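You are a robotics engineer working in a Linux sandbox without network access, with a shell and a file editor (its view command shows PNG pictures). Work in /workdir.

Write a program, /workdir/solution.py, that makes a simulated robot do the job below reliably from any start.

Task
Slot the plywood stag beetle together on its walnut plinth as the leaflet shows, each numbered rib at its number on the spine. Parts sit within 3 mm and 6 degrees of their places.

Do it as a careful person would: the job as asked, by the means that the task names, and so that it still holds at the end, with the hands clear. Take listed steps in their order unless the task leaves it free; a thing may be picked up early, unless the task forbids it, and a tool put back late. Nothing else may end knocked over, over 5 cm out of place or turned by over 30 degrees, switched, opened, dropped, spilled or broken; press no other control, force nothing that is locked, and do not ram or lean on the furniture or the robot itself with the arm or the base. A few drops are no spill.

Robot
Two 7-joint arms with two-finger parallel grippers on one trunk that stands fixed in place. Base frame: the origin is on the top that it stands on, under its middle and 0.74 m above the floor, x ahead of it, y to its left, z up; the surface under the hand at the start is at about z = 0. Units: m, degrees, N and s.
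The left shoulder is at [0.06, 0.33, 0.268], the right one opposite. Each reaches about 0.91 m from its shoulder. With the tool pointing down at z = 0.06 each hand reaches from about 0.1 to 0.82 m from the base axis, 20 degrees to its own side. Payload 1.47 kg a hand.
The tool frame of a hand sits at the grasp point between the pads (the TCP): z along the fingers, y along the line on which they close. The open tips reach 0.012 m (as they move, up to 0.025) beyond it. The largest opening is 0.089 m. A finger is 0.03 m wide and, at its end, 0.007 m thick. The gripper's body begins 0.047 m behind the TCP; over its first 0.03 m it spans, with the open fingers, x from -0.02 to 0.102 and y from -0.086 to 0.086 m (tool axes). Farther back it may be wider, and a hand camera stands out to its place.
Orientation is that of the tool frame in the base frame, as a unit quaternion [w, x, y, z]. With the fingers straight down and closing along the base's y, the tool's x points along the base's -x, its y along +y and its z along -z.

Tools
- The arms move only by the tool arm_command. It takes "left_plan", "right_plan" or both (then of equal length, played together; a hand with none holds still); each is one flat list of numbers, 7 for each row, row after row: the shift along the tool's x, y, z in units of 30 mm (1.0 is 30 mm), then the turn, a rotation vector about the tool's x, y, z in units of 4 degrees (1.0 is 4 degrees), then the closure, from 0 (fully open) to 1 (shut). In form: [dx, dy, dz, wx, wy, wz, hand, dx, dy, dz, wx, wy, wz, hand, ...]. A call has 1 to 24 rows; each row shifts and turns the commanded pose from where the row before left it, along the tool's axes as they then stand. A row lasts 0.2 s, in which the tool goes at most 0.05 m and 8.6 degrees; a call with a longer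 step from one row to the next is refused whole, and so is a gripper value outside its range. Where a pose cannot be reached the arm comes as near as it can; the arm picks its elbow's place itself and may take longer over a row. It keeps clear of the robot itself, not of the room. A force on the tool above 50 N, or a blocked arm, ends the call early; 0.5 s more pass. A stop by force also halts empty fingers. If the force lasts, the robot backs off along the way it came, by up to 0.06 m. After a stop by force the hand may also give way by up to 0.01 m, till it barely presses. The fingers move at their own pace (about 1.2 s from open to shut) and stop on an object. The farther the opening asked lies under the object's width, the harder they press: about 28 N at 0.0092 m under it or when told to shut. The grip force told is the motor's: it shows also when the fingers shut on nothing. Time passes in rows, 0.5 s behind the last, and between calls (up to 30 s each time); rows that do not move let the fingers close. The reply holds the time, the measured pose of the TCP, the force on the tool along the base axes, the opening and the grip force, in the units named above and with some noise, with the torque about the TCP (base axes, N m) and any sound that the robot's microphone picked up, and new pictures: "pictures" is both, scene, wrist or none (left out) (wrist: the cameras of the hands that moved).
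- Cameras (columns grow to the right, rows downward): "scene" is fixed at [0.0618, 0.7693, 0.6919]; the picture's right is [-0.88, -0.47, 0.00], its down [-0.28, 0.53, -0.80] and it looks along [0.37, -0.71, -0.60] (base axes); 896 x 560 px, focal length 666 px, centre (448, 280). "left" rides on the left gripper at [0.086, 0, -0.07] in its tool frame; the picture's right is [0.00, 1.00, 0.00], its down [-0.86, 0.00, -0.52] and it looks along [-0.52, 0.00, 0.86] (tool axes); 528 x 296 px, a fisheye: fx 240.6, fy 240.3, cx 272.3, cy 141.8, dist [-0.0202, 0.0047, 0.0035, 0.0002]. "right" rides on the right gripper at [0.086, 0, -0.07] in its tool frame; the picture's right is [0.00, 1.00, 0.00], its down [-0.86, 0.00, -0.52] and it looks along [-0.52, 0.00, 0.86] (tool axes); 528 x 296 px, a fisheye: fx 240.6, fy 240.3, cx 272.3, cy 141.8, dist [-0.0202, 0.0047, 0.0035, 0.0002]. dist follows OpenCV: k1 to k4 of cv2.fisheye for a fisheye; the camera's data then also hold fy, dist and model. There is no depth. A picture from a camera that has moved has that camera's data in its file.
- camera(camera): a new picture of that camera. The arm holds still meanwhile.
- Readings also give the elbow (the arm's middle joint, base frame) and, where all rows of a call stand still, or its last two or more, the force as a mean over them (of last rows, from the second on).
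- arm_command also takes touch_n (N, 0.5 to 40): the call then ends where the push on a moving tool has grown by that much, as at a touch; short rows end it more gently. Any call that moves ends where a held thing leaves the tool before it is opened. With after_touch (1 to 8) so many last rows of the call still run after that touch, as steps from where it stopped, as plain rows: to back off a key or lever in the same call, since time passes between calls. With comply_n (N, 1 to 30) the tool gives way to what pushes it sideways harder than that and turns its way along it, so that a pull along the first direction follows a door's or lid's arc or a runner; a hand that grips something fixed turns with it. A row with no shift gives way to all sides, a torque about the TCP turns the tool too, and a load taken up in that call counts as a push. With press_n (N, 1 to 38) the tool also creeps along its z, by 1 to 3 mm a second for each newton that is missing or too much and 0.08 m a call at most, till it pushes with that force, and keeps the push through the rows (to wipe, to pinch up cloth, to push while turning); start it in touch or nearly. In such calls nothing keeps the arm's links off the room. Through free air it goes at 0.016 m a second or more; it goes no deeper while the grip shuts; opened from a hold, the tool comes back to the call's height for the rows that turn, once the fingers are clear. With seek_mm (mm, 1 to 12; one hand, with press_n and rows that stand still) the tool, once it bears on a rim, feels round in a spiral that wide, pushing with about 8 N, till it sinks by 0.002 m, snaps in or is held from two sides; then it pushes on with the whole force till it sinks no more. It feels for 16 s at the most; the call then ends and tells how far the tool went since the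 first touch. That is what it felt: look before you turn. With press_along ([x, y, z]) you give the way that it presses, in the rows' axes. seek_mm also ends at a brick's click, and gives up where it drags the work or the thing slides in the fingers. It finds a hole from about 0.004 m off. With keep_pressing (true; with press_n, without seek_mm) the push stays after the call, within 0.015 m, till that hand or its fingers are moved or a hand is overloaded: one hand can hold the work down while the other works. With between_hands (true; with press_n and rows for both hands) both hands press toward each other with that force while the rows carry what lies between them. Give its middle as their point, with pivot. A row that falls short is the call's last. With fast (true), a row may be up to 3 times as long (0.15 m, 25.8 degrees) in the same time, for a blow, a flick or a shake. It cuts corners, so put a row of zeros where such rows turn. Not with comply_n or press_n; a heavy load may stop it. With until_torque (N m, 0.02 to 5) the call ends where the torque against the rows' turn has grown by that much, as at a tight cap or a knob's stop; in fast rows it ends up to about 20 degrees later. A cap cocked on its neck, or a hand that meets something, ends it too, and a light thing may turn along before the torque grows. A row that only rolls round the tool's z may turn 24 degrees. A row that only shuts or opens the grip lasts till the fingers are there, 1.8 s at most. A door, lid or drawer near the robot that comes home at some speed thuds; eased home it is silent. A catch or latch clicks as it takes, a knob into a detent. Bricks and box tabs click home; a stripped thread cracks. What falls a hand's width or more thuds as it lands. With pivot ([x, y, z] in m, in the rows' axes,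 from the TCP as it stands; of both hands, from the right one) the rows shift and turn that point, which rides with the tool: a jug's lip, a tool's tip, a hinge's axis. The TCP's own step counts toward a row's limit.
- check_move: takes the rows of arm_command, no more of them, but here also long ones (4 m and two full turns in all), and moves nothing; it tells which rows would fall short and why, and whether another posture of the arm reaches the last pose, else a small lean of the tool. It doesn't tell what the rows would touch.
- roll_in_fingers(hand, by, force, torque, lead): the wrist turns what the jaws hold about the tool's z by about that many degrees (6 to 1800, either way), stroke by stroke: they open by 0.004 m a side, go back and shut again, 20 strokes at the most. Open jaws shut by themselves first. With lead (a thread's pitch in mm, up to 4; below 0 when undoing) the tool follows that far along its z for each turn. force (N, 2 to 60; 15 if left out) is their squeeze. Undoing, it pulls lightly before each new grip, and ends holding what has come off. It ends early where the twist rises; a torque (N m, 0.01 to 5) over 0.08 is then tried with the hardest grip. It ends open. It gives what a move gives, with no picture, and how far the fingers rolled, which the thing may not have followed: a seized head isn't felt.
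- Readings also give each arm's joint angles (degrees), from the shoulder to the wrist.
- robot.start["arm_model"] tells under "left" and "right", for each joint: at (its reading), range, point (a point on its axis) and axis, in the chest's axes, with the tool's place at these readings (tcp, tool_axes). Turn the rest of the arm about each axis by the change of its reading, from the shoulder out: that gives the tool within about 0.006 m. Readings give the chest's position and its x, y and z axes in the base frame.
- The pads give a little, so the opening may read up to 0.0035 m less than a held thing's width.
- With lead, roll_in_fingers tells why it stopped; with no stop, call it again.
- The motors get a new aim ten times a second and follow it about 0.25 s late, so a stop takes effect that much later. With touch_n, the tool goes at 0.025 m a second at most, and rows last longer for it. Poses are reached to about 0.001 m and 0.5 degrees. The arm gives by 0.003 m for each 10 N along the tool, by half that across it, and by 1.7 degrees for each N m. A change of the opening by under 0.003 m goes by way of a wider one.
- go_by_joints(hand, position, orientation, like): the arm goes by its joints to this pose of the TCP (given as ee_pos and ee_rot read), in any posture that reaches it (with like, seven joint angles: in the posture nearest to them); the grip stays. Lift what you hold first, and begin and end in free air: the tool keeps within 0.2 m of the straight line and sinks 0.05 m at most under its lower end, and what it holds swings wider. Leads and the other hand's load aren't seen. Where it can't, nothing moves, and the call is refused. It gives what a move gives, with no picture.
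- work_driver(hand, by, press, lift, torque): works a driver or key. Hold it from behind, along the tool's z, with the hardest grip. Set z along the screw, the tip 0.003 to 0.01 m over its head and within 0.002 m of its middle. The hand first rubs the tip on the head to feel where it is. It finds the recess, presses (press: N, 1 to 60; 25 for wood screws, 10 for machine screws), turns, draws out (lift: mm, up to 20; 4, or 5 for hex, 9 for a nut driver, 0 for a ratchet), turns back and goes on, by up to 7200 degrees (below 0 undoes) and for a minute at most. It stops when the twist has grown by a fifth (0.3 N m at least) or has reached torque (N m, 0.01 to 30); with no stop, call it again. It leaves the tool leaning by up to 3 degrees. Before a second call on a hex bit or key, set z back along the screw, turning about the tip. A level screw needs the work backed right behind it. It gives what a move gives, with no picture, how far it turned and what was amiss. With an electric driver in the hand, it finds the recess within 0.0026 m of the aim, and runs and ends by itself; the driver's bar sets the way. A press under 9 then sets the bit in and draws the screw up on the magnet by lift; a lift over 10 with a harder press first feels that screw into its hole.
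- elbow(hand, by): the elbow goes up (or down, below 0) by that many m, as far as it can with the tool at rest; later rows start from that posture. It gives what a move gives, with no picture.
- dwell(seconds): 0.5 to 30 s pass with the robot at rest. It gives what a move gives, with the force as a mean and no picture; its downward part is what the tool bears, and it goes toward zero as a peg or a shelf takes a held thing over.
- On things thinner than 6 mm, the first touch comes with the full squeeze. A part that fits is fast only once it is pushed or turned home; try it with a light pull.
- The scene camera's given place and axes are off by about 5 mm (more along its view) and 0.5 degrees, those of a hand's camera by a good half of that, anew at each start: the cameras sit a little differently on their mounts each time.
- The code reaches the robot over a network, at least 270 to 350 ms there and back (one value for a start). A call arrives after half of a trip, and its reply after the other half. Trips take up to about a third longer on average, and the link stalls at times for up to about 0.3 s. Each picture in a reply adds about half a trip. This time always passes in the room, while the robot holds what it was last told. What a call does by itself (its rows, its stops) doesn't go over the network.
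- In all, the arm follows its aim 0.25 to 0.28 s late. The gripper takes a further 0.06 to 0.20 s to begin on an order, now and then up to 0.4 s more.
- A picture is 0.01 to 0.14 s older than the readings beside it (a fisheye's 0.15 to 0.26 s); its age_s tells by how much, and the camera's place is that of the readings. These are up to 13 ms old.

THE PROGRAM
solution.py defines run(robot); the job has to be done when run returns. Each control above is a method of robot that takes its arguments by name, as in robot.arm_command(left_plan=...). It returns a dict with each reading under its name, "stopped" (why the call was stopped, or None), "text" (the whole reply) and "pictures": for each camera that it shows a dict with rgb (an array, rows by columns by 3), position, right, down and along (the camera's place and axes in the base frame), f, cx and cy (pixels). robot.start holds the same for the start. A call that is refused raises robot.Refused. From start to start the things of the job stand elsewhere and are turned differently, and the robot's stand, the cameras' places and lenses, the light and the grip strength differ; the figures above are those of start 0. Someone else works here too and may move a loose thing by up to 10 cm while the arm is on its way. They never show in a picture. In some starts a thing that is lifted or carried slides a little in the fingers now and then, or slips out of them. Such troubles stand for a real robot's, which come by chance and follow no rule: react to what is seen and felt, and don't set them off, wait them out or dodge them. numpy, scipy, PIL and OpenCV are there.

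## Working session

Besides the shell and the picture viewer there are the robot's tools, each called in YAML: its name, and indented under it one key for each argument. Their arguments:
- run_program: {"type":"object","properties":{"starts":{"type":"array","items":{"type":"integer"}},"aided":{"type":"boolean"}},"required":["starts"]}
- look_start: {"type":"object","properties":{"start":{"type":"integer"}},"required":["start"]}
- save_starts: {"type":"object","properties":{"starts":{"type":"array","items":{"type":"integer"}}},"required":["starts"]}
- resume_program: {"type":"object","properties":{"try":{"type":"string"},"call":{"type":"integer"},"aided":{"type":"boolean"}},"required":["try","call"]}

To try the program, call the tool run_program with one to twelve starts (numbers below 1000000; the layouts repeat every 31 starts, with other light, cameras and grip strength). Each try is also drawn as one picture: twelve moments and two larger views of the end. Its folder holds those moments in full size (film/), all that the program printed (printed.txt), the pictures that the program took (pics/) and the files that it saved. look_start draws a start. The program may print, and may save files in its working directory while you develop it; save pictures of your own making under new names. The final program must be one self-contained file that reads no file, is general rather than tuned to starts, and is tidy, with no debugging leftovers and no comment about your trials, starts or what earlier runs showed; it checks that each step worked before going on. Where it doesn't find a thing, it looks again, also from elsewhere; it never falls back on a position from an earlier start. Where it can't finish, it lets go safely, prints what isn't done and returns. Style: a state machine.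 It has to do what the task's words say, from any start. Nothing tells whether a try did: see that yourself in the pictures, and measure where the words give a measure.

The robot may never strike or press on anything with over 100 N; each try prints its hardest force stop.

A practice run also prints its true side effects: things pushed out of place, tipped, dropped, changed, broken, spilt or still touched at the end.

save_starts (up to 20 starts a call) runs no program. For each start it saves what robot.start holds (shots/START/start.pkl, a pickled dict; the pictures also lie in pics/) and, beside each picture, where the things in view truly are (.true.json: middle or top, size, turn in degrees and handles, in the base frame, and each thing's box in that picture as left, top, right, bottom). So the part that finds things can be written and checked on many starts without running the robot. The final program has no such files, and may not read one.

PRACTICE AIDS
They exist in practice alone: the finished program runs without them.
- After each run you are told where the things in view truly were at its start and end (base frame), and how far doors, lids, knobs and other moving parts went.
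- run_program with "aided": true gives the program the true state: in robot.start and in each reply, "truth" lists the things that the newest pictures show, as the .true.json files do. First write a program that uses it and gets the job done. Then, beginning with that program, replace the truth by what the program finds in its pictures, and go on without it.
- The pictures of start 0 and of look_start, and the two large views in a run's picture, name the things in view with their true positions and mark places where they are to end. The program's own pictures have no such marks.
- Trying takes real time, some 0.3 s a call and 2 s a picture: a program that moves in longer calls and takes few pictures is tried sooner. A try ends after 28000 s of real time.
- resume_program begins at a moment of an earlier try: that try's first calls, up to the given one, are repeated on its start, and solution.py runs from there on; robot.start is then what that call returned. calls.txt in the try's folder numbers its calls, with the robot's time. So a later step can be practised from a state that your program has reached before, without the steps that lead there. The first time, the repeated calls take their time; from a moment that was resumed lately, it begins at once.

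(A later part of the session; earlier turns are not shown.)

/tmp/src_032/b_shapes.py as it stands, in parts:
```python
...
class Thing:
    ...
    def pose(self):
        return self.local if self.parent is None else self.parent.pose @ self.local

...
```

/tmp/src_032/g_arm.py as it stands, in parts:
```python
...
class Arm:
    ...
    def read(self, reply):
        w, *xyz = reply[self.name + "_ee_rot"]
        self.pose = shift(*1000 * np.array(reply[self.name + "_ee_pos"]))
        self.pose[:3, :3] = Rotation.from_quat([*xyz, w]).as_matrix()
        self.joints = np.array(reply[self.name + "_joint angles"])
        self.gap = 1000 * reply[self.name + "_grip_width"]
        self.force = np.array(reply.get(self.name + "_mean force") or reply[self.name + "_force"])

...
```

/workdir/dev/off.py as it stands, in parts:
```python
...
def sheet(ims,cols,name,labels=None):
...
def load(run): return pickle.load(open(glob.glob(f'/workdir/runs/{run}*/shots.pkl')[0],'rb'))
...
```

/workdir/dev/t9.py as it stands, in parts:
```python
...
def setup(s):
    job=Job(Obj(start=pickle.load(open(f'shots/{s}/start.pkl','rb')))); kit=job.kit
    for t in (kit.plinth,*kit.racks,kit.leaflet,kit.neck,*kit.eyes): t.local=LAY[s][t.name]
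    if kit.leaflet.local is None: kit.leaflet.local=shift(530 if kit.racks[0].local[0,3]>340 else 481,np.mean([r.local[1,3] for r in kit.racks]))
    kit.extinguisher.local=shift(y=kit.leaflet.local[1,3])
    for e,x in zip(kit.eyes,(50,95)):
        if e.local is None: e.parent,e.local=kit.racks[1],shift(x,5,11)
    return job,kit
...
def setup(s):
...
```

View /workdir/runs/032_start181/film.png

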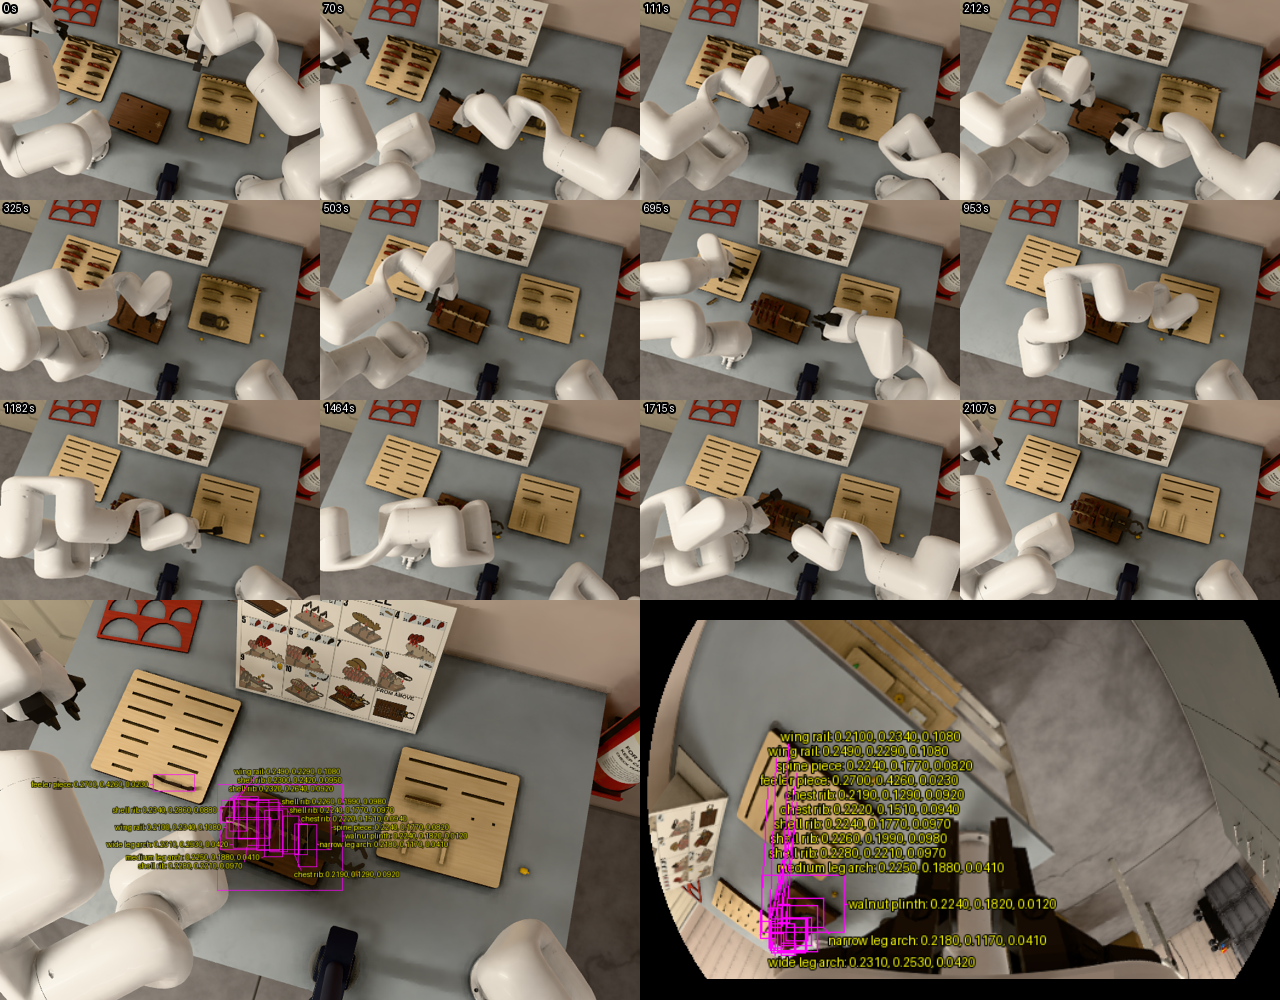

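```bash
cd /workdir; python - <<'E'
import glob,cv2,numpy as np
fs=sorted(glob.glob('runs/032_start181/pics/*.png'))[-6:]
print(fs)
ims=[cv2.imread(f) for f in fs]
cv2.imwrite('pics/e181.png',np.vstack([np.hstack(ims[i:i+2]) for i in (0,2,4)]))
fs=sorted(glob.glob('runs/032_start187/pics/*.png'))[-14:]
print(fs)
ims=[cv2.imread(f) for f in fs[2:7]+fs[-1:]]
cv2.imwrite('pics/e187.png',np.vstack([np.hstack(ims[i:i+2]) for i in (0,2,4)]))
E
```

```text
['runs/032_start181/pics/900_right.png', 'runs/032_start181/pics/903_right.png', 'runs/032_start181/pics/905_right.png', 'runs/032_start181/pics/908_right.png', 'runs/032_start181/pics/910_right.png', 'runs/032_start181/pics/912_right.png']
['runs/032_start187/pics/394_left.png', 'runs/032_start187/pics/397_left.png', 'runs/032_start187/pics/402_left.png', 'runs/032_start187/pics/406_left.png', 'runs/032_start187/pics/408_left.png', 'runs/032_start187/pics/412_left.png', 'runs/032_start187/pics/416_left.png', 'runs/032_start187/pics/420_left.png', 'runs/032_start187/pics/425_left.png', 'runs/032_start187/pics/429_left.png', 'runs/032_start187/pics/434_left.png', 'runs/032_start187/pics/438_left.png', 'runs/032_start187/pics/442_left.png', 'runs/032_start187/pics/447_left.png']
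```

View /workdir/pics/e181.png

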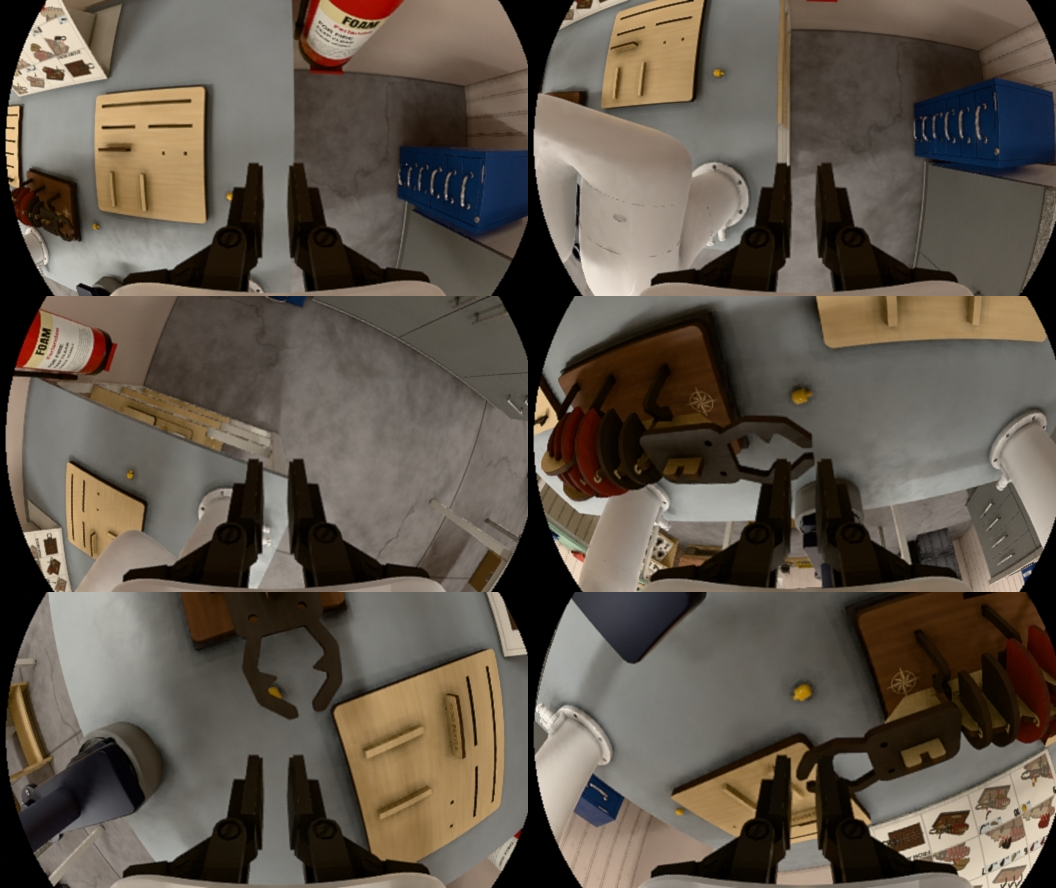

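View /workdir/pics/e187.png

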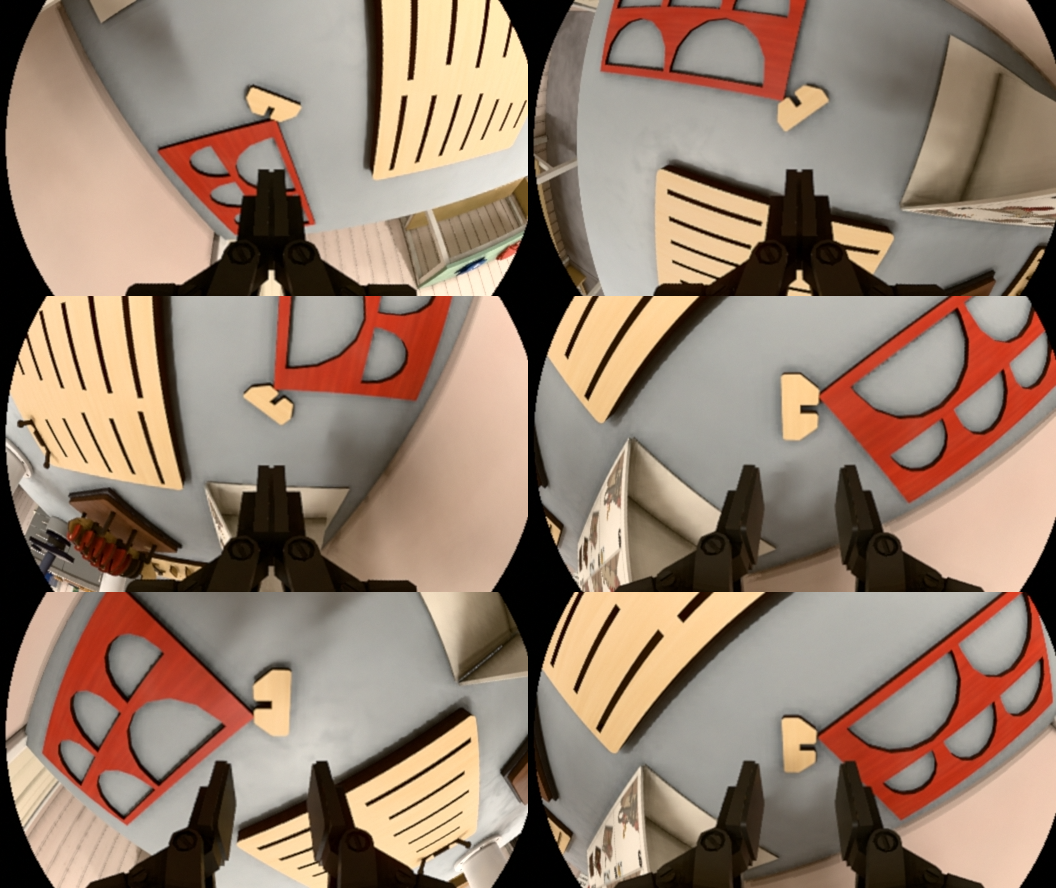

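```bash
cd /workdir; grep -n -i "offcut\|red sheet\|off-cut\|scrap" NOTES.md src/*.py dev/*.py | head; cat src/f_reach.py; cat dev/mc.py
```

```text
# ---------------------------------------------------------------- reach and clearance

UPPER_ARM, FOREARM, WRIST = np.array([52.5, 0, 293]), np.array([-77.5, 0, 342.5]), np.array([-76, 0, 246.8])
JOINT_RANGE = np.array([(-175, 175), (-116, 118), (-175, 175), (-3, 179), (-175, 175), (-95, 178), (-175, 175)])
FARTHEST = 690   # nothing of the robot goes farther ahead than this
# balls (x, y, z, radius) that cover the camera mast, the arm's links, and the hand without its fingers
MAST_BALLS = [(0, 0, z, 64) for z in (0, 40, 80)] + [(22 - 0.22 * z, 0, z, 42) for z in range(120, 760, 30)]
LINK_BALLS = ([(0, 0, 0, 100), (0, 0, 90, 95), (10, 0, 190, 70), (52, 0, 293, 95)],
              [(-60, 0, 70, 85), (-77, 0, 160, 55), (-77, 0, 250, 65), (-77, 0, 342, 70)], [(-76, 0, 20, 55)])
HAND_BALLS = [(0, 0, -165, 45), (-8, 0, -105, 58), (0, 0, -65, 45), (92, 0, -82, 22), (60, 0, -125, 15)]
BEYOND_SHOULDER, BEYOND_ELBOW = np.s_[:, 2:], np.s_[:, 5:]   # of an arm's balls


def spin(angles, i, j):
    """Rotation matrices that turn axis i toward axis j."""
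    angles = np.radians(angles)
    matrix = np.zeros(np.shape(angles) + (3, 3))
    matrix[..., 3 - i - j, 3 - i - j] = 1
    matrix[..., i, i] = matrix[..., j, j] = np.cos(angles)
    matrix[..., j, i], matrix[..., i, j] = np.sin(angles), -np.sin(angles)
    return matrix


def about_z(angles):
    return spin(angles, 0, 1)


def about_y(angles):
    return spin(angles, 2, 0)


def within_range(postures):
    return postures[((postures > JOINT_RANGE[:, 0] + 4) & (postures < JOINT_RANGE[:, 1] - 4)).all(1)]


def wrist_bend(postures):
    """By how much the wrist's joints in these postures differ from where the arm loses a freedom."""
    return np.c_[postures[:, 4] - np.copysign(90, postures[:, 4]), postures[:, 5] + 8]


def outward(pose):
    """The level direction in which a pose lies from the nearest of the robot's posts."""
    return unit(min((pose[:2, 3] - post for post in (*FEET, (0, 0))), key=np.linalg.norm))


def box_distance(points, low, high):
    """Signed distance of points from a box."""
    outside = np.moveaxis(np.maximum(low - points, points - high), -1, 0).copy()
    return np.linalg.norm(np.maximum(outside, 0), axis=0) + np.minimum(outside.max(0), 0)


def distance_to(things, points, floor=0):
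    """Distance of points from the boxes around the things, and from a floor this far under the table's top."""
    distances = [box_distance(apply(inverse(thing.pose @ prism.frame), points), prism.low, prism.high)
                 for thing in things for prism in thing.prisms]
    return np.min([points[..., 2] + floor, *distances], axis=0)


def ball_gap(a, b):
    """The least distance between two sets of balls."""
    a, b = a.reshape(-1, 1, 4), b.reshape(1, -1, 4)
    return (np.linalg.norm(a[..., :3] - b[..., :3], axis=-1) - a[..., 3] - b[..., 3]).min()


@lru_cache(None)
def hand_points(gap):
    """Points on the edges and faces of the hand's boxes."""
    return np.vstack([list(itertools.product(*np.linspace(low, high, 4).T)) for low, high in hand_boxes(gap)])


def hand_distance(tool, gap, points):
    """How near a hand is to the nearest of these points, up to 10 mm."""
    boxes = hand_boxes(round(gap))
    return box_distance(apply(inverse(tool), points)[:, None], boxes[:, 0], boxes[:, 1]).min(initial=10)


def way_out(tool):
    """The direction nearest to straight up in which open fingers slide off what lies between them."""
    return unit((0, 0, 1) - tool[2, 1] * tool[:3, 1])


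def hand_clearance(tool, gap, things):
    """How near the hand comes to the things as it sinks to a pose."""
    hand = apply(tool, hand_points(round(gap)))
    low, high = hand.min(0), hand.max(0)
    things = [thing for thing in things if box_distance(thing.centre, low, high) < thing.radius + 10]
    clearance = distance_to([thing for thing in things if not isinstance(thing, Part)], hand).min()
    if clearance < 0:
        return clearance
    points = np.vstack([np.empty((0, 3)), *(apply(thing.pose, thing.points) for thing in things)])
    points = points[((points > low - 10) & (points < high + 10)).all(1)]
    points = np.vstack([points - rise * way_out(tool) for rise in (0, 10, 25, 45)])
    return min(clearance, hand_distance(tool, gap, points[points[:, 2] > low[2] - 10]))


class Linkage:
    """The kinematics of one arm; side is 1 for the left and -1 for the right."""

    def __init__(self, side):
        self.shoulder = np.array([60, 330 * side, 268])
        self.signs = np.array([-side, 1, -side, 1, -side, 1, -side])
        own, other = FEET[::side]   # the robot keeps a hand much farther from the other arm than from its own
        self.fixtures = np.array([*MAST_BALLS, (*own, 268, 72), (*other, 268, 135),
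                                  *((*foot, z, radius) for foot, radius in ((own, 58), (other, 112))
                                    for z in range(0, 300, 40))])

    def frames(self, joints):
        """Origins and axes of the upper arm, the forearm, the wrist and the tool in these postures."""
        q = np.atleast_2d(joints) * self.signs
        upper = about_z(q[:, 0]) @ about_y(q[:, 1]) @ about_z(q[:, 2])
        fore = upper @ about_y(q[:, 3])
        last = fore @ about_z(q[:, 4]) @ about_y(q[:, 5])
        elbow = self.shoulder + upper @ UPPER_ARM
        wrist = elbow + fore @ FOREARM
        return [(np.broadcast_to(self.shoulder, elbow.shape), upper), (elbow, fore), (wrist, last),
                (wrist + last @ WRIST, last @ about_z(q[:, 6] + 180))]

    def tool(self, joints):
        origins, axes = self.frames(joints)[-1]
        return np.vstack([np.c_[axes[0], origins[0]], (0, 0, 0, 1)])

    def balls(self, joints, hand):
        """Balls that cover the arm in these postures, those of the hand (given in the tool frame) last."""
        links = [np.array(balls, float) for balls in (*LINK_BALLS, hand)]
        centres = np.hstack([origin[:, None] + balls[:, :3] @ axes.transpose(0, 2, 1)
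                             for (origin, axes), balls in zip(self.frames(joints), links)])
        return np.dstack([centres, np.broadcast_to(np.vstack(links)[:, 3], centres.shape[:2])])

    def solutions(self, tool):
        """All postures that reach a pose well within the joints' ranges, for each degree of the last joint."""
        q7 = np.arange(-170.0, 171)
        last = tool[:3, :3] @ about_z(-q7 - 180)
        back = np.einsum("nji,nj->ni", last, self.shoulder - tool[:3, 3] + last @ WRIST)
        a, b = np.linalg.norm(UPPER_ARM), np.linalg.norm(FOREARM)
        found = []
        with np.errstate(invalid="ignore"):
            q4 = np.degrees(np.arccos(((back ** 2).sum(1) - a * a - b * b) / (2 * a * b))
                            + math.atan2(*UPPER_ARM[::2]) - math.atan2(*FOREARM[::2]))
            seen = -(about_y(-q4) @ UPPER_ARM + FOREARM)
            for branch in (1, -1):
                q6 = np.degrees(branch * np.arccos(seen[:, 2] / np.hypot(back[:, 0], back[:, 2]))
                                - np.arctan2(back[:, 0], back[:, 2]))
                turned = np.einsum("nij,nj->ni", about_y(q6), back)
                q5 = np.degrees(np.arctan2(0, seen[:, 0]) - np.arctan2(turned[:, 1], turned[:, 0]))
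                upper = last @ about_y(-q6) @ about_z(-q5) @ about_y(-q4)
                for s in (1, -1):
                    first = np.degrees([np.arctan2(s * upper[:, 1, 2], s * upper[:, 0, 2]), s * np.arccos(upper[:, 2, 2]),
                                        np.arctan2(s * upper[:, 2, 1], -s * upper[:, 2, 0])])
                    found.append(np.c_[first.T, q4, wrap(q5), wrap(q6), q7] * self.signs)
            return within_range(np.vstack(found))

    def nearby(self, tool, joints):
        """The posture, if there is one, to which the least changes of the joints lead on the way to a pose."""
        for _ in range(4):
            origins, axes = self.frames(joints + 0.001 * np.eye(8, 7, -1))[-1]
            errors = np.c_[tool[:3, 3] - origins, 200 * (tool[:3, :3] - axes).reshape(8, 9)]
            joints = joints + 0.001 * np.linalg.lstsq((errors[0] - errors[1:]).T, errors[0], rcond=1e-3)[0]
        return within_range(joints[None][[np.abs(errors[0]).max() < 1]])

    def track(self, start, end, joints):
        """The postures along a straight move without a turn (None if the arm cannot follow it smoothly)."""
        way, postures = (end - start)[:3, 3], [joints]
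        for share in np.linspace(0, 1, 1 + math.ceil(np.linalg.norm(way) / 30))[1:]:
            pose = shift(*share * way) @ start
            found = self.nearby(pose, postures[-1])
            found = found if len(found) else self.solutions(pose)
            steps = np.linalg.norm(found - postures[-1], axis=1)
            if steps.min(initial=360) > 30:
                return None
            postures.append(found[steps.argmin()])
        return np.array(postures)

    def ranked(self, tool):
        """A few unlike postures with how awkward they are, the most natural (elbow up, joints mid-range) first."""
        found = self.solutions(tool)
        found = found[(np.abs(found[:, [0, 2]]) < (140, 50)).all(1)]
        found = found[np.linalg.norm(wrist_bend(found), axis=1) > 28]
        slack = np.minimum(found - JOINT_RANGE[:, 0], JOINT_RANGE[:, 1] - found)
        cost = (found[:, 2] / 15) ** 2 + (found[:, 4] / 110) ** 4 + (np.clip(16 - slack, 0, None) ** 2).sum(1) / 60
        for _ in range(5):
            if len(found):
                best = found[cost.argmin()]
                yield best, cost.min()
                unlike = np.abs(found - best).max(1) > 12
                found, cost = found[unlike], cost[unlike]


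"""python dev/mc.py SEED N : flat drops near the pick spot / along the way; is there a plan?"""
exec(open('/workdir/dev/why.py').read())
def case(seed):
    r=np.random.default_rng(seed); s=int(r.integers(31)); job,kit=setup(s)
    k=int(r.choice([i for i,p in enumerate(kit.parts) if not p.glossy])); p=kit.parts[k]
    if s==7: kit.plinth.local=shift(0,-26)@kit.plinth.local
    for q in kit.parts[:k]: q.sit(q.goal)
    a,b=p.centre[:2],apply(p.goal.pose,p.middle)[:2]; p.lose()
    for _ in range(2000):
        c=a+(b-a)*(r.random()*0.6 if r.random()<0.4 else 0)+r.normal(0,45,2)
        flat=(turn(x=90*r.choice((1,-1))) if p is not kit.head else np.eye(4))@shift(*-p.middle)
        T=shift(*c,3)@turn(z=r.uniform(0,360))@flat
        for slab in (*kit.racks,kit.plinth):
            if (np.abs(apply(inverse(slab.pose),(*c,0))[:2])<slab.high[:2]-6).all(): T=shift(z=slab.high[2])@T
        fill=np.vstack([p.points,(p.points+p.middle)/2])
        if distance_to(kit.things(),apply(shift(z=0.5)@T,fill)).min()>0.3 and min(np.linalg.norm(apply(T,p.points)[:,:2]-f,axis=1).min() for f in (*FEET,(0,0)))>64: break
    p.found_loose(T); return s,job,kit,p
def solve(job,kit,p):
    st=job.planner.take(p,[])
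    if st: return 'ok w%d c%.0f'%(st.grasp.width,st.cost)
    near=kit.around(p)
    for q in near: q.local=None
    st=job.planner.take(p,[]) if near else st
    if st: return 'after %d'%len(near)
    st=job.planner.draw_out(p)
    if not st: return 'NONE'
    d=(st.seat.pose-p.pose)[:2,3]; p.local=st.seat.pose; t=job.planner.take(p,[])
    return 'drawn %s lean %.0f c%.0f -> c%.0f'%(d.round(),math.degrees(math.acos(-st.tool[2,2])),st.cost,t.cost)
if __name__=='__main__' and len(sys.argv)>1:
    for seed in eval(sys.argv[1]):
        t0=time.time(); s,job,kit,p=case(seed); print(seed,s,p.name,p.centre.round(),solve(job,kit,p),'%.0fs'%(time.time()-t0),flush=True)
```

```bash
cd /workdir; cat src/e_survey.py; cat dev/off.py
```

```text
# ---------------------------------------------------------------- finding things without a guess

CELL = 4
LEVELS = {TABLE: 0, PLY: 16, WALNUT: 24}   # of the table and the tops of the racks and the plinth
GRID = np.stack(np.meshgrid(np.arange(-200, 690, CELL), np.arange(-800, 840, CELL), indexing="ij"), -1).astype(float)


def tones(view):
    """Per pixel, as logarithms relative to the table: lightness, red over green, green over blue."""
    log = np.log(cv2.GaussianBlur(view.image, (3, 3), 0.7) + 6)
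    tone = np.dstack([log[..., 1], log[..., 0] - log[..., 1], log[..., 1] - log[..., 2]])
    pixels = view.project(np.insert(GRID[60:180:3, 95:320:3], 2, 0, -1))
    column, row = pixels[view.shows(pixels)].astype(int).T
    bright = np.vstack([tone[row, column][tone[row, column, 0] > 4.1], (5, 0, 0)])
    coolest = bright[bright[:, 1:].sum(1).argsort()[:1 + len(bright) // 2]]
    return tone - np.median(coolest, axis=0)


def is_ply(light, red, yellow):
    return (red + yellow > 0.35) & (light > -0.15)


def is_walnut(light, red, yellow):
    return (red + yellow > 0.3) & (light < -0.15) & (light > -1.5) & (red > 0.22) & (red < 0.85)


def is_paper(light, red, yellow):
    return (red + yellow > 0.08) & (red < 0.4) & (light > -0.1)


def is_yellow(light, red, yellow):
    return (yellow > 0.6) & (light > -0.6) & (red < 0.7)


def is_wood(light, red, yellow):
    return (red + yellow > 0.3) & (red < 0.75)


def is_red(light, red, yellow):
    return red > 0.6


def is_black(light, red, yellow):
    return (light < -0.55) & (red < 0.75)


LOOKS_LIKE = {YELLOW: is_yellow, SHADED_PLY: is_wood, RED: is_red, BLACK: is_black, GREY: is_black}


class Chart:
    """Views laid over a plan of the table, as far as they should show one kind of bare surface."""

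    def __init__(self, views, things, surface=TABLE):
        self.views, self.surface = views, surface
        self.sheets = [self.sort_out(view, things) for view in views]

    def sort_out(self, view, things):
        """A view's tones, where it should show the surface, and where something may be lying on that."""
        height, width = view.image.shape[:2]
        pixels, tone = np.stack(np.meshgrid(np.arange(0.5, width, 2), np.arange(0.5, height, 2)), -1), tones(view)
        bare = view.shows(pixels, 3, 1.0) & (view.render(pixels, things)[1] == self.surface).all(-1)
        odd = bare = cv2.erode(cv2.resize(bare.astype(np.uint8), (width, height)), np.ones((5, 5))) > 0
        if self.surface != TABLE and bare.any():
            odd = bare & (np.linalg.norm((tone - np.median(tone[bare], axis=0)) / (1.1, 0.4, 0.8), axis=-1) > 1)
        return np.moveaxis(tone, -1, 0), bare, odd

    def plan(self, kind, height, unseen=0.0):
        """For each cell, the share of the views that show this kind of colour there. Near views count most."""
        points, votes, counts = np.insert(GRID, 2, LEVELS[self.surface] + height, -1), 0.01 * unseen, 0.01
        for view, (tone, bare, odd) in zip(self.views, self.sheets):
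            layers = np.dstack([kind(*tone) & odd, bare]).astype(np.float32)
            layers = cv2.remap(layers, view.project(points).astype(np.float32), None, cv2.INTER_LINEAR)
            weight = (430 / np.linalg.norm(points - view.pose[:3, 3], axis=-1)) ** 4
            votes, counts = votes + weight * layers[..., 0], counts + weight * layers[..., 1]
        return votes / counts

    @staticmethod
    def peaks(score, apart, count):
        for _ in range(count):
            cell = np.unravel_index(score.argmax(), score.shape)
            if score[cell] > 0.02:
                yield cell
            score = np.where(np.linalg.norm(GRID - GRID[cell], axis=-1) < apart, 0, score)

    def rectangles(self, kind, thing, count):
        """The poses at which the top of a slab stands out best."""
        plan, angles, scores = self.plan(kind, thing.high[2], 0.3), range(-90, 90, 5), []
        offsets = CELL * np.stack(np.mgrid[-52:53, -52:53], -1)
        for angle in angles:
            outside = (np.abs(offsets @ about_z(angle)[:2, :2]) - thing.high[:2]).max(-1)
            zones = outside < 0, (outside < 0) & (outside > -20), (outside > 0) & (outside < 20)
            kernel = sum(weight * zone / zone.sum() for weight, zone in zip((0.5, 0.5, -0.7), zones))
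            scores.append(cv2.filter2D(plan, -1, kernel, borderType=cv2.BORDER_CONSTANT))
        best = np.argmax(scores, axis=0)
        return [shift(*GRID[cell]) @ turn(z=angles[best[cell]]) for cell in self.peaks(np.max(scores, 0), 150, count)]

    def leaflet_foot(self):
        """The middle of the line behind which paper begins."""
        plan = self.plan(is_paper, 0) * (GRID[..., 0] > 400) * (np.abs(GRID[..., 1]) < 560)
        kernel = np.outer([-1] * 5 + [0] + [1] * 5, np.ones(434 // CELL))
        return [shift(*GRID[cell]) for cell in self.peaks(cv2.filter2D(plan, -1, kernel), 60, 3)]

    def spots(self, part, likelihood, count):
        """Points of the surface where a lone patch of about the part's size shows, the plainest and likeliest first."""
        plan, radius = self.plan(LOOKS_LIKE[part.prisms[0].face], 11), part.high[0] / CELL
        score = cv2.GaussianBlur(plan, (0, 0), 1 + radius / 3) - 2.5 * cv2.GaussianBlur(plan, (0, 0), 6 + radius)
        return [np.r_[GRID[cell], LEVELS[self.surface]] for cell in self.peaks(score * likelihood, 12 + part.high[0], count)]


class Clues:
    """The sharp edges around a spot that no known thing explains, in a view redrawn at a pixel to the millimetre."""

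    TURNS, NEUTRAL = 8, 0.35   # directions told apart; the strength that speaks neither for nor against an edge

    def __init__(self, view, things, spot, reach):
        self.origin, self.focal, self.reach = view.pose[:3, 3], math.dist(spot, view.pose[:3, 3]), reach
        ahead = unit(spot - self.origin)
        right = unit(np.cross(view.pose[:3, 1], ahead))
        self.axes = np.array([right, np.cross(ahead, right), ahead])
        screen = spot + np.stack(np.mgrid[-reach:reach + 1, -reach:reach + 1], -1) @ self.axes[:2]
        pixels, self.rays = view.project(screen), unit(screen - self.origin)
        depth, expected = view.render(pixels, things)
        depth = np.minimum(depth, self.origin[2] / np.maximum(-self.rays[..., 2], 0.01))
        blind = ~view.shows(pixels) | np.isnan(expected[..., 0]) | (expected == PAPER).all(-1)
        blind[[0, -1]] = blind[:, [0, -1]] = True
        self.depth = np.where(blind, 0, depth * (self.rays @ ahead) + 3)
        steps = cv2.morphologyEx(np.dstack([np.nan_to_num(expected), self.depth]), cv2.MORPH_GRADIENT, np.ones((5, 5)))
        explained = blind | (steps.max(-1) > 20)
        strength, angle = self.sharp_edges(view.colours(pixels))
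        self.fresh = np.where(explained, 0, strength) ** 2
        self.edges = (np.minimum(strength, np.where(explained, self.NEUTRAL, 1))[..., None]
                      * np.cos(angle[..., None] - np.pi * np.arange(self.TURNS) / self.TURNS) ** 8).astype(np.float32)
        self.merit = None

    def sharp_edges(self, image):
        """Per pixel, how much steeper the picture is than at a coarser scale, unlike at a shadow, and which way."""
        fine, coarse = (np.array(np.gradient(cv2.GaussianBlur(np.log(image.clip(0) + 12), (0, 0), blur), axis=(0, 1)))
                        for blur in (0.8, 2.5))
        excess = (fine * (fine - coarse)).sum(0) / (np.linalg.norm(fine, axis=0) + 1e-9)
        return (excess.max(-1) * self.focal / 18).clip(0, 1), np.angle(((fine[0] + 1j * fine[1]) ** 2).sum(-1)) / 2

    def tolerate(self, radius):
        """From now on counts edges that miss by so many pixels."""
        edges = cv2.dilate(self.edges, cv2.getStructuringElement(cv2.MORPH_ELLIPSE, (2 * radius + 1,) * 2))
        self.merit = cv2.GaussianBlur(edges, (0, 0), 0.5 + radius / 2) - self.NEUTRAL

    def rate(self, poses, points, normals, pale):
        """How well the silhouette of a sheet with this outline meets the edges, at each of the poses.

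        A pale sheet need not show where its dark rim is turned away.
        """
        axes, middles = (np.float32(self.axes @ a) for a in (poses[..., :3], poses[..., 3:] - self.origin[:, None]))
        sight = (axes * middles).sum(1)
        averted = sight[:, :2] @ normals.T + (points * normals).sum(1)
        face = -3 * np.sign(sight[:, 2:] * averted)
        x, y, z = (middles[:, k] + axes[:, k, :2] @ points.T + axes[:, k, 2:] * face for k in range(3))
        dx, dy, dz = (axes[:, k, 1:2] * normals[:, 0] - axes[:, k, :1] * normals[:, 1] for k in range(3))
        turns = np.rint(np.arctan2(x * dz - z * dx, z * dy - y * dz) * (self.TURNS / np.pi)).astype(int) % self.TURNS
        i, j = (np.rint(self.focal * w / z + self.reach).clip(0, 2 * self.reach).astype(int) for w in (x, y))
        merit = self.merit[i, j, turns] * (z < self.depth[i, j])
        return (np.where(averted > 0, merit.clip(-0.05) / 2, merit) if pale else merit).mean(1)


class Hunt:
    """Seeks the poses around a spot at which a sheet explains the clues in several views at once."""

    NEAR, FAR = 40, 110
    FLOORS = 0, 0, 6, 16, 16, 16, 16, 24, 32, 40, 48   # heights at which it may rest, each as often as is likely

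    def __init__(self, views, things, part, spot):
        self.part, self.spot, self.random = part, spot, np.random.default_rng(0)
        self.furniture = [thing for thing in things if not isinstance(thing, Part)]
        self.clues = [Clues(view, things, spot, self.FAR + int(part.radius)) for view in views]
        points, self.normals = part.prisms[0].outline(96)
        self.points, self.frame = points - points.mean(0), part.prisms[0].frame @ shift(*points.mean(0))

    def depths(self, axes):
        """How far the sheet reaches below its middle when turned so."""
        return 3 * np.abs(axes[:, 2, 2]) - (axes[:, 2, :2] @ self.points[:40].T).min(1)

    def possible(self, poses, within):
        """Those of the poses that are near the spot and not sunk into the table or the furniture."""
        poses = poses[np.linalg.norm(poses[:, :2, 3] - self.spot[:2], axis=1) < within]
        return poses[(distance_to(self.furniture, poses[..., 3]) > 0.5) & (self.depths(poses) < poses[:, 2, 3] + 3)]

    def seeds(self, number):
        """Random poses, many of them square, each with some point of the outline on some unexplained edge."""
        random, fresh = self.random, np.array([clues.fresh for clues in self.clues], float) + 1e-9
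        view, *pixel = np.unravel_index(random.choice(fresh.size, number, p=fresh.ravel() / fresh.sum()), fresh.shape)
        rays = np.array([clues.rays for clues in self.clues])[(view, *pixel)]
        origins = np.array([clues.origin for clues in self.clues])[view]
        angles = random.uniform(0, 360, (number, 3))
        angles -= angles % (1, 90, 180) * (random.random((number, 3)) < (0, 0.3, 0.5))
        axes = about_z(angles[:, 0]) @ spin(angles[:, 1], 1, 2) @ about_z(angles[:, 2])
        anchors = np.einsum("nij,nj->ni", axes, np.c_[random.choice(self.points, number), random.choice((-3, 3), number)])
        heights = random.choice(self.FLOORS, number) + self.depths(axes) + anchors[:, 2]
        return np.dstack([axes, origins + rays * ((heights - origins[:, 2]) / rays[:, 2])[:, None] - anchors])

    def rate(self, poses, count):
        """The merits of poses by so many points of the outline. One view alone counts for little."""
        batches, pale = np.array_split(poses, 1 + len(poses) // 4000), self.part.prisms[0].face == SHADED_PLY
        merits = np.array([np.concatenate([clues.rate(batch, self.points[:count], self.normals[:count], pale)
                                           for batch in batches]) for clues in self.clues])
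        return merits.sum(0) - 0.7 * merits.max(0)

    def improve(self, poses, count, size):
        """For each pose the best of some that lie a random step away."""
        steps = np.insert(self.random.normal(0, size, (len(poses), 9, 6)), 0, 0, axis=1).reshape(-1, 6)
        levers = np.r_[self.points.std(0)[::-1], np.linalg.norm(self.points.std(0))]
        tried = poses.repeat(10, axis=0)
        tried[..., :3] = tried[..., :3] @ Rotation.from_rotvec(steps[:, 3:] / levers).as_matrix()
        tried[..., 3] += steps[:, :3]
        return tried[10 * np.arange(len(poses)) + self.rate(tried, count).reshape(-1, 10).argmax(1)]

    def poses(self):
        seeds = self.seeds(800000)
        return self.best(seeds, self.NEAR) + self.best(seeds, self.FAR)

    def best(self, poses, within):
        """A few unlike poses of the part within a distance of the spot, grown from these seeds."""
        found = []
        for radius, count, keep, rounds in ((3, 6, 60000, 0), (3, 16, 8000, 0), (3, 48, 1200, 5), (2, 64, 400, 5),
                                            (1, 96, 150, 5), (0, 96, 100, 5), (0, 96, 100, 0)):
            for clues in self.clues:
                clues.tolerate(radius)
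            poses = self.possible(poses, within)
            poses = poses[np.argsort(-self.rate(poses, count))[:keep]]
            for _ in range(rounds):
                poses = self.improve(poses, count, 0.6 * (radius + 1))
        for pose in poses:
            pose = np.vstack([pose, (0, 0, 0, 1)]) @ inverse(self.frame)
            if len(found) < 8 and all(self.part.distance(pose, other) > 4 + len(found) for other in found):
                found.append(pose)
        return found


def levelled(part):
    """The nearest pose in which a part would stand or lie squarely on the table, a rack or the plinth."""
    axis, middle = np.abs(part.pose[2, :3]).argmax(), shift(*part.centre)
    up = part.pose[:3, axis] * np.sign(part.pose[2, axis])
    pose = middle @ turn(*np.degrees(np.cross(up, (0, 0, 1)))) @ inverse(middle) @ part.pose
    return shift(z=min(np.subtract([*LEVELS.values()], apply(pose, part.points)[:, 2].min()), key=abs)) @ pose
"""offline helpers: loads src/*.py into one namespace"""
import glob,sys,pickle,time
sys.path.insert(0,'/workdir/dev'); sys.path.insert(0,'/workdir')
for f in sorted(glob.glob('/workdir/src/*.py')): exec(compile(open(f).read(),f,'exec'))
from PIL import Image
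np.set_printoptions(suppress=True,precision=2,linewidth=200)
def sheet(ims,cols,name,labels=None):
    h=max(i.shape[0] for i in ims);w=max(i.shape[1] for i in ims)
    rows=-(-len(ims)//cols);o=np.zeros((h*rows,w*cols,3),np.uint8)
    for k,i in enumerate(ims):
        i=np.ascontiguousarray(np.clip(i,0,255).astype(np.uint8))
        if i.ndim==2: i=np.dstack([i]*3)
        if labels: cv2.putText(i,str(labels[k]),(4,14),0,0.5,(0,255,255),1)
        o[k//cols*h:k//cols*h+i.shape[0],k%cols*w:k%cols*w+i.shape[1]]=i
    Image.fromarray(o).save('/workdir/pics/'+name+'.png')
class Obj:
    known=True; middle=np.zeros(3)
    def __init__(s,**k): s.__dict__.update(k)
def read_pose(r,h):
    q=r[h+'_ee_rot'];T=np.eye(4);T[:3,:3]=Rotation.from_quat([*q[1:],q[0]]).as_matrix();T[:3,3]=np.array(r[h+'_ee_pos'])*1000;return T
CAM0={'left':Obj(local=CAMERA_MOUNT@shift(-2.5,-0.55,2.7)@turn(-0.12,0.09,0.06)),'right':Obj(local=CAMERA_MOUNT@shift(-1.22,0.65,-6.7)@turn(0.13,-0.12,-0.26))}
def mkview(p,cams=CAM0):
    h=p['hand'];r=p['read'];T=read_pose(r,h)
    T[:3,:3]=Rotation.from_matrix(np.array([p['right'],p['down'],p['along']]).T@CAMERA_MOUNT[:3,:3].T).as_matrix()
    v=View(Obj(pose=T,camera=cams[h],side=h),p,[(read_pose(r,s),r[s+'_grip_width']*1000) for s in('left','right')]); v.read=r; v.tag=p.get('tag'); return v
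def load(run): return pickle.load(open(glob.glob(f'/workdir/runs/{run}*/shots.pkl')[0],'rb'))
def overlay(v,watched,things,scale=3,crop=None,gam=0.7):
    im=cv2.resize(255*(v.image/255)**gam,None,fx=scale,fy=scale,interpolation=cv2.INTER_CUBIC).clip(0,255).astype(np.uint8)
    P=[]
    for t in watched:
        e=Edges(v,t,things,2); P+=list(v.project(apply(t.pose,t.points)))
        for p,s in zip(e.pixels,e.scores):
            k=s.argmax();c=(0,255,0) if s[k]>0.5 and abs(k-4)<=1 else (0,120,255) if s[k]>0.5 else (255,0,255)
            cv2.circle(im,tuple(int(x) for x in np.round(((p+0.5)*scale-0.5)*16)),20,c,-1,cv2.LINE_AA,4)
    if crop:
        c=(np.min(P,0)+np.max(P,0))/2*scale; x=int(np.clip(c[0]-crop[0]/2,0,im.shape[1]-crop[0]));y=int(np.clip(c[1]-crop[1]/2,0,im.shape[0]-crop[1]))
        im=im[y:y+crop[1],x:x+crop[0]]
    return im
def rendered(v,things):
    px=np.stack(np.meshgrid(np.arange(528.),np.arange(296.)),-1); return np.nan_to_num(v.render(px,things)[1])
def vec(T): return np.r_[T[:3,3],rotation_vector(T)]
def views_of(run,start,calibrated=False):
    V=pickle.load(open(f'/workdir/runs/{run}_start{start}/views.pkl','rb')); cams={h:Camera(1) for h in('left','right')}; out=[]
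    for d in V:
        v=View(Obj(pose=d['hands'][0][0],camera=cams[d['hand']],name=d['hand']),d['picture'],d['hands']); v.tag=d['tag']; v.rec=d; out.append(v)
    if calibrated:
        for h in cams: cams[h].local=shift(*V[-1]['cams'][h][:3,3])@turn(*rotation_vector(V[-1]['cams'][h]))
    return out,cams
def restore(kit,v):
    """the kit as believed when the view was taken"""
    N={t.name:t for t in (kit.plinth,*kit.racks,kit.leaflet,*kit.parts)}
    o='left' if v.arm.name=='right' else 'right'
    N[v.arm.name]=v.arm; N[o]=Obj(pose=v.hands[1][0],name=o)
    for n,(p,l) in v.rec['state'].items(): N[n].parent=N.get(p); N[n].local=l
    return N
```

```bash
cd /workdir; cat > /tmp/o.py <<'E'
exec(open('/workdir/dev/t9.py').read())
ims=[]
for s in range(31):
    job,kit=setup(s); p=job.arms[0].robot.start['pictures']['scene']; L=kit.leaflet.pose[:3,3]
    X,Y=np.meshgrid(np.arange(900,-200,-8.),L[1]+np.arange(750,-750,-8.),indexing='ij')
    P=np.dstack([X,Y,0*X])/1000-p['position']; z=P@p['along']
    u=(p['cx']+p['f']*(P@p['right'])/z).astype(np.float32); v=(p['cy']+p['f']*(P@p['down'])/z).astype(np.float32)
    ims.append(cv2.remap(np.array(p['rgb']),u,v,cv2.INTER_LINEAR))
sheet(ims,7,'ortho',list(range(31)))
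E
python /tmp/o.py; cat shots/1/pics/*scene.true.json | python -c "
import json,sys
d=json.load(sys.stdin); print(type(d)); print(str(d)[:300]); 
for t in (d if isinstance(d,list) else d.get('things')): print(t.get('name'),t.get('middle'),t.get('size'))" | tail -20
```

```text
<class 'dict'>
{'time_s': 0.0, 'things': [{'name': 'walnut plinth', 'centre': [0.318, 0.172, 0.012], 'size': [0.228, 0.154, 0.024], 'yaw': -66.0, 'tilt': 0, 'foot_top_z': [0.0, 0.024], 'box': [463, 258, 587, 384]}, {'name': 'wide leg arch', 'centre': [0.461, 0.422, 0.036], 'size': [0.114, 0.006, 0.059], 'yaw': -90
walnut plinth None [0.228, 0.154, 0.024]
wide leg arch None [0.114, 0.006, 0.059]
medium leg arch None [0.102, 0.006, 0.059]
narrow leg arch None [0.09, 0.006, 0.059]
shell rib None [0.044, 0.006, 0.032]
shell rib None [0.068, 0.006, 0.04]
shell rib None [0.084, 0.006, 0.047]
shell rib None [0.094, 0.006, 0.051]
shell rib None [0.1, 0.006, 0.053]
shell rib None [0.088, 0.006, 0.051]
chest rib None [0.078, 0.006, 0.044]
chest rib None [0.062, 0.006, 0.04]
neck piece None [0.048, 0.006, 0.024]
feeler piece None [0.093, 0.006, 0.034]
spine piece None [0.253, 0.006, 0.073]
wing rail None [0.09, 0.006, 0.04]
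```

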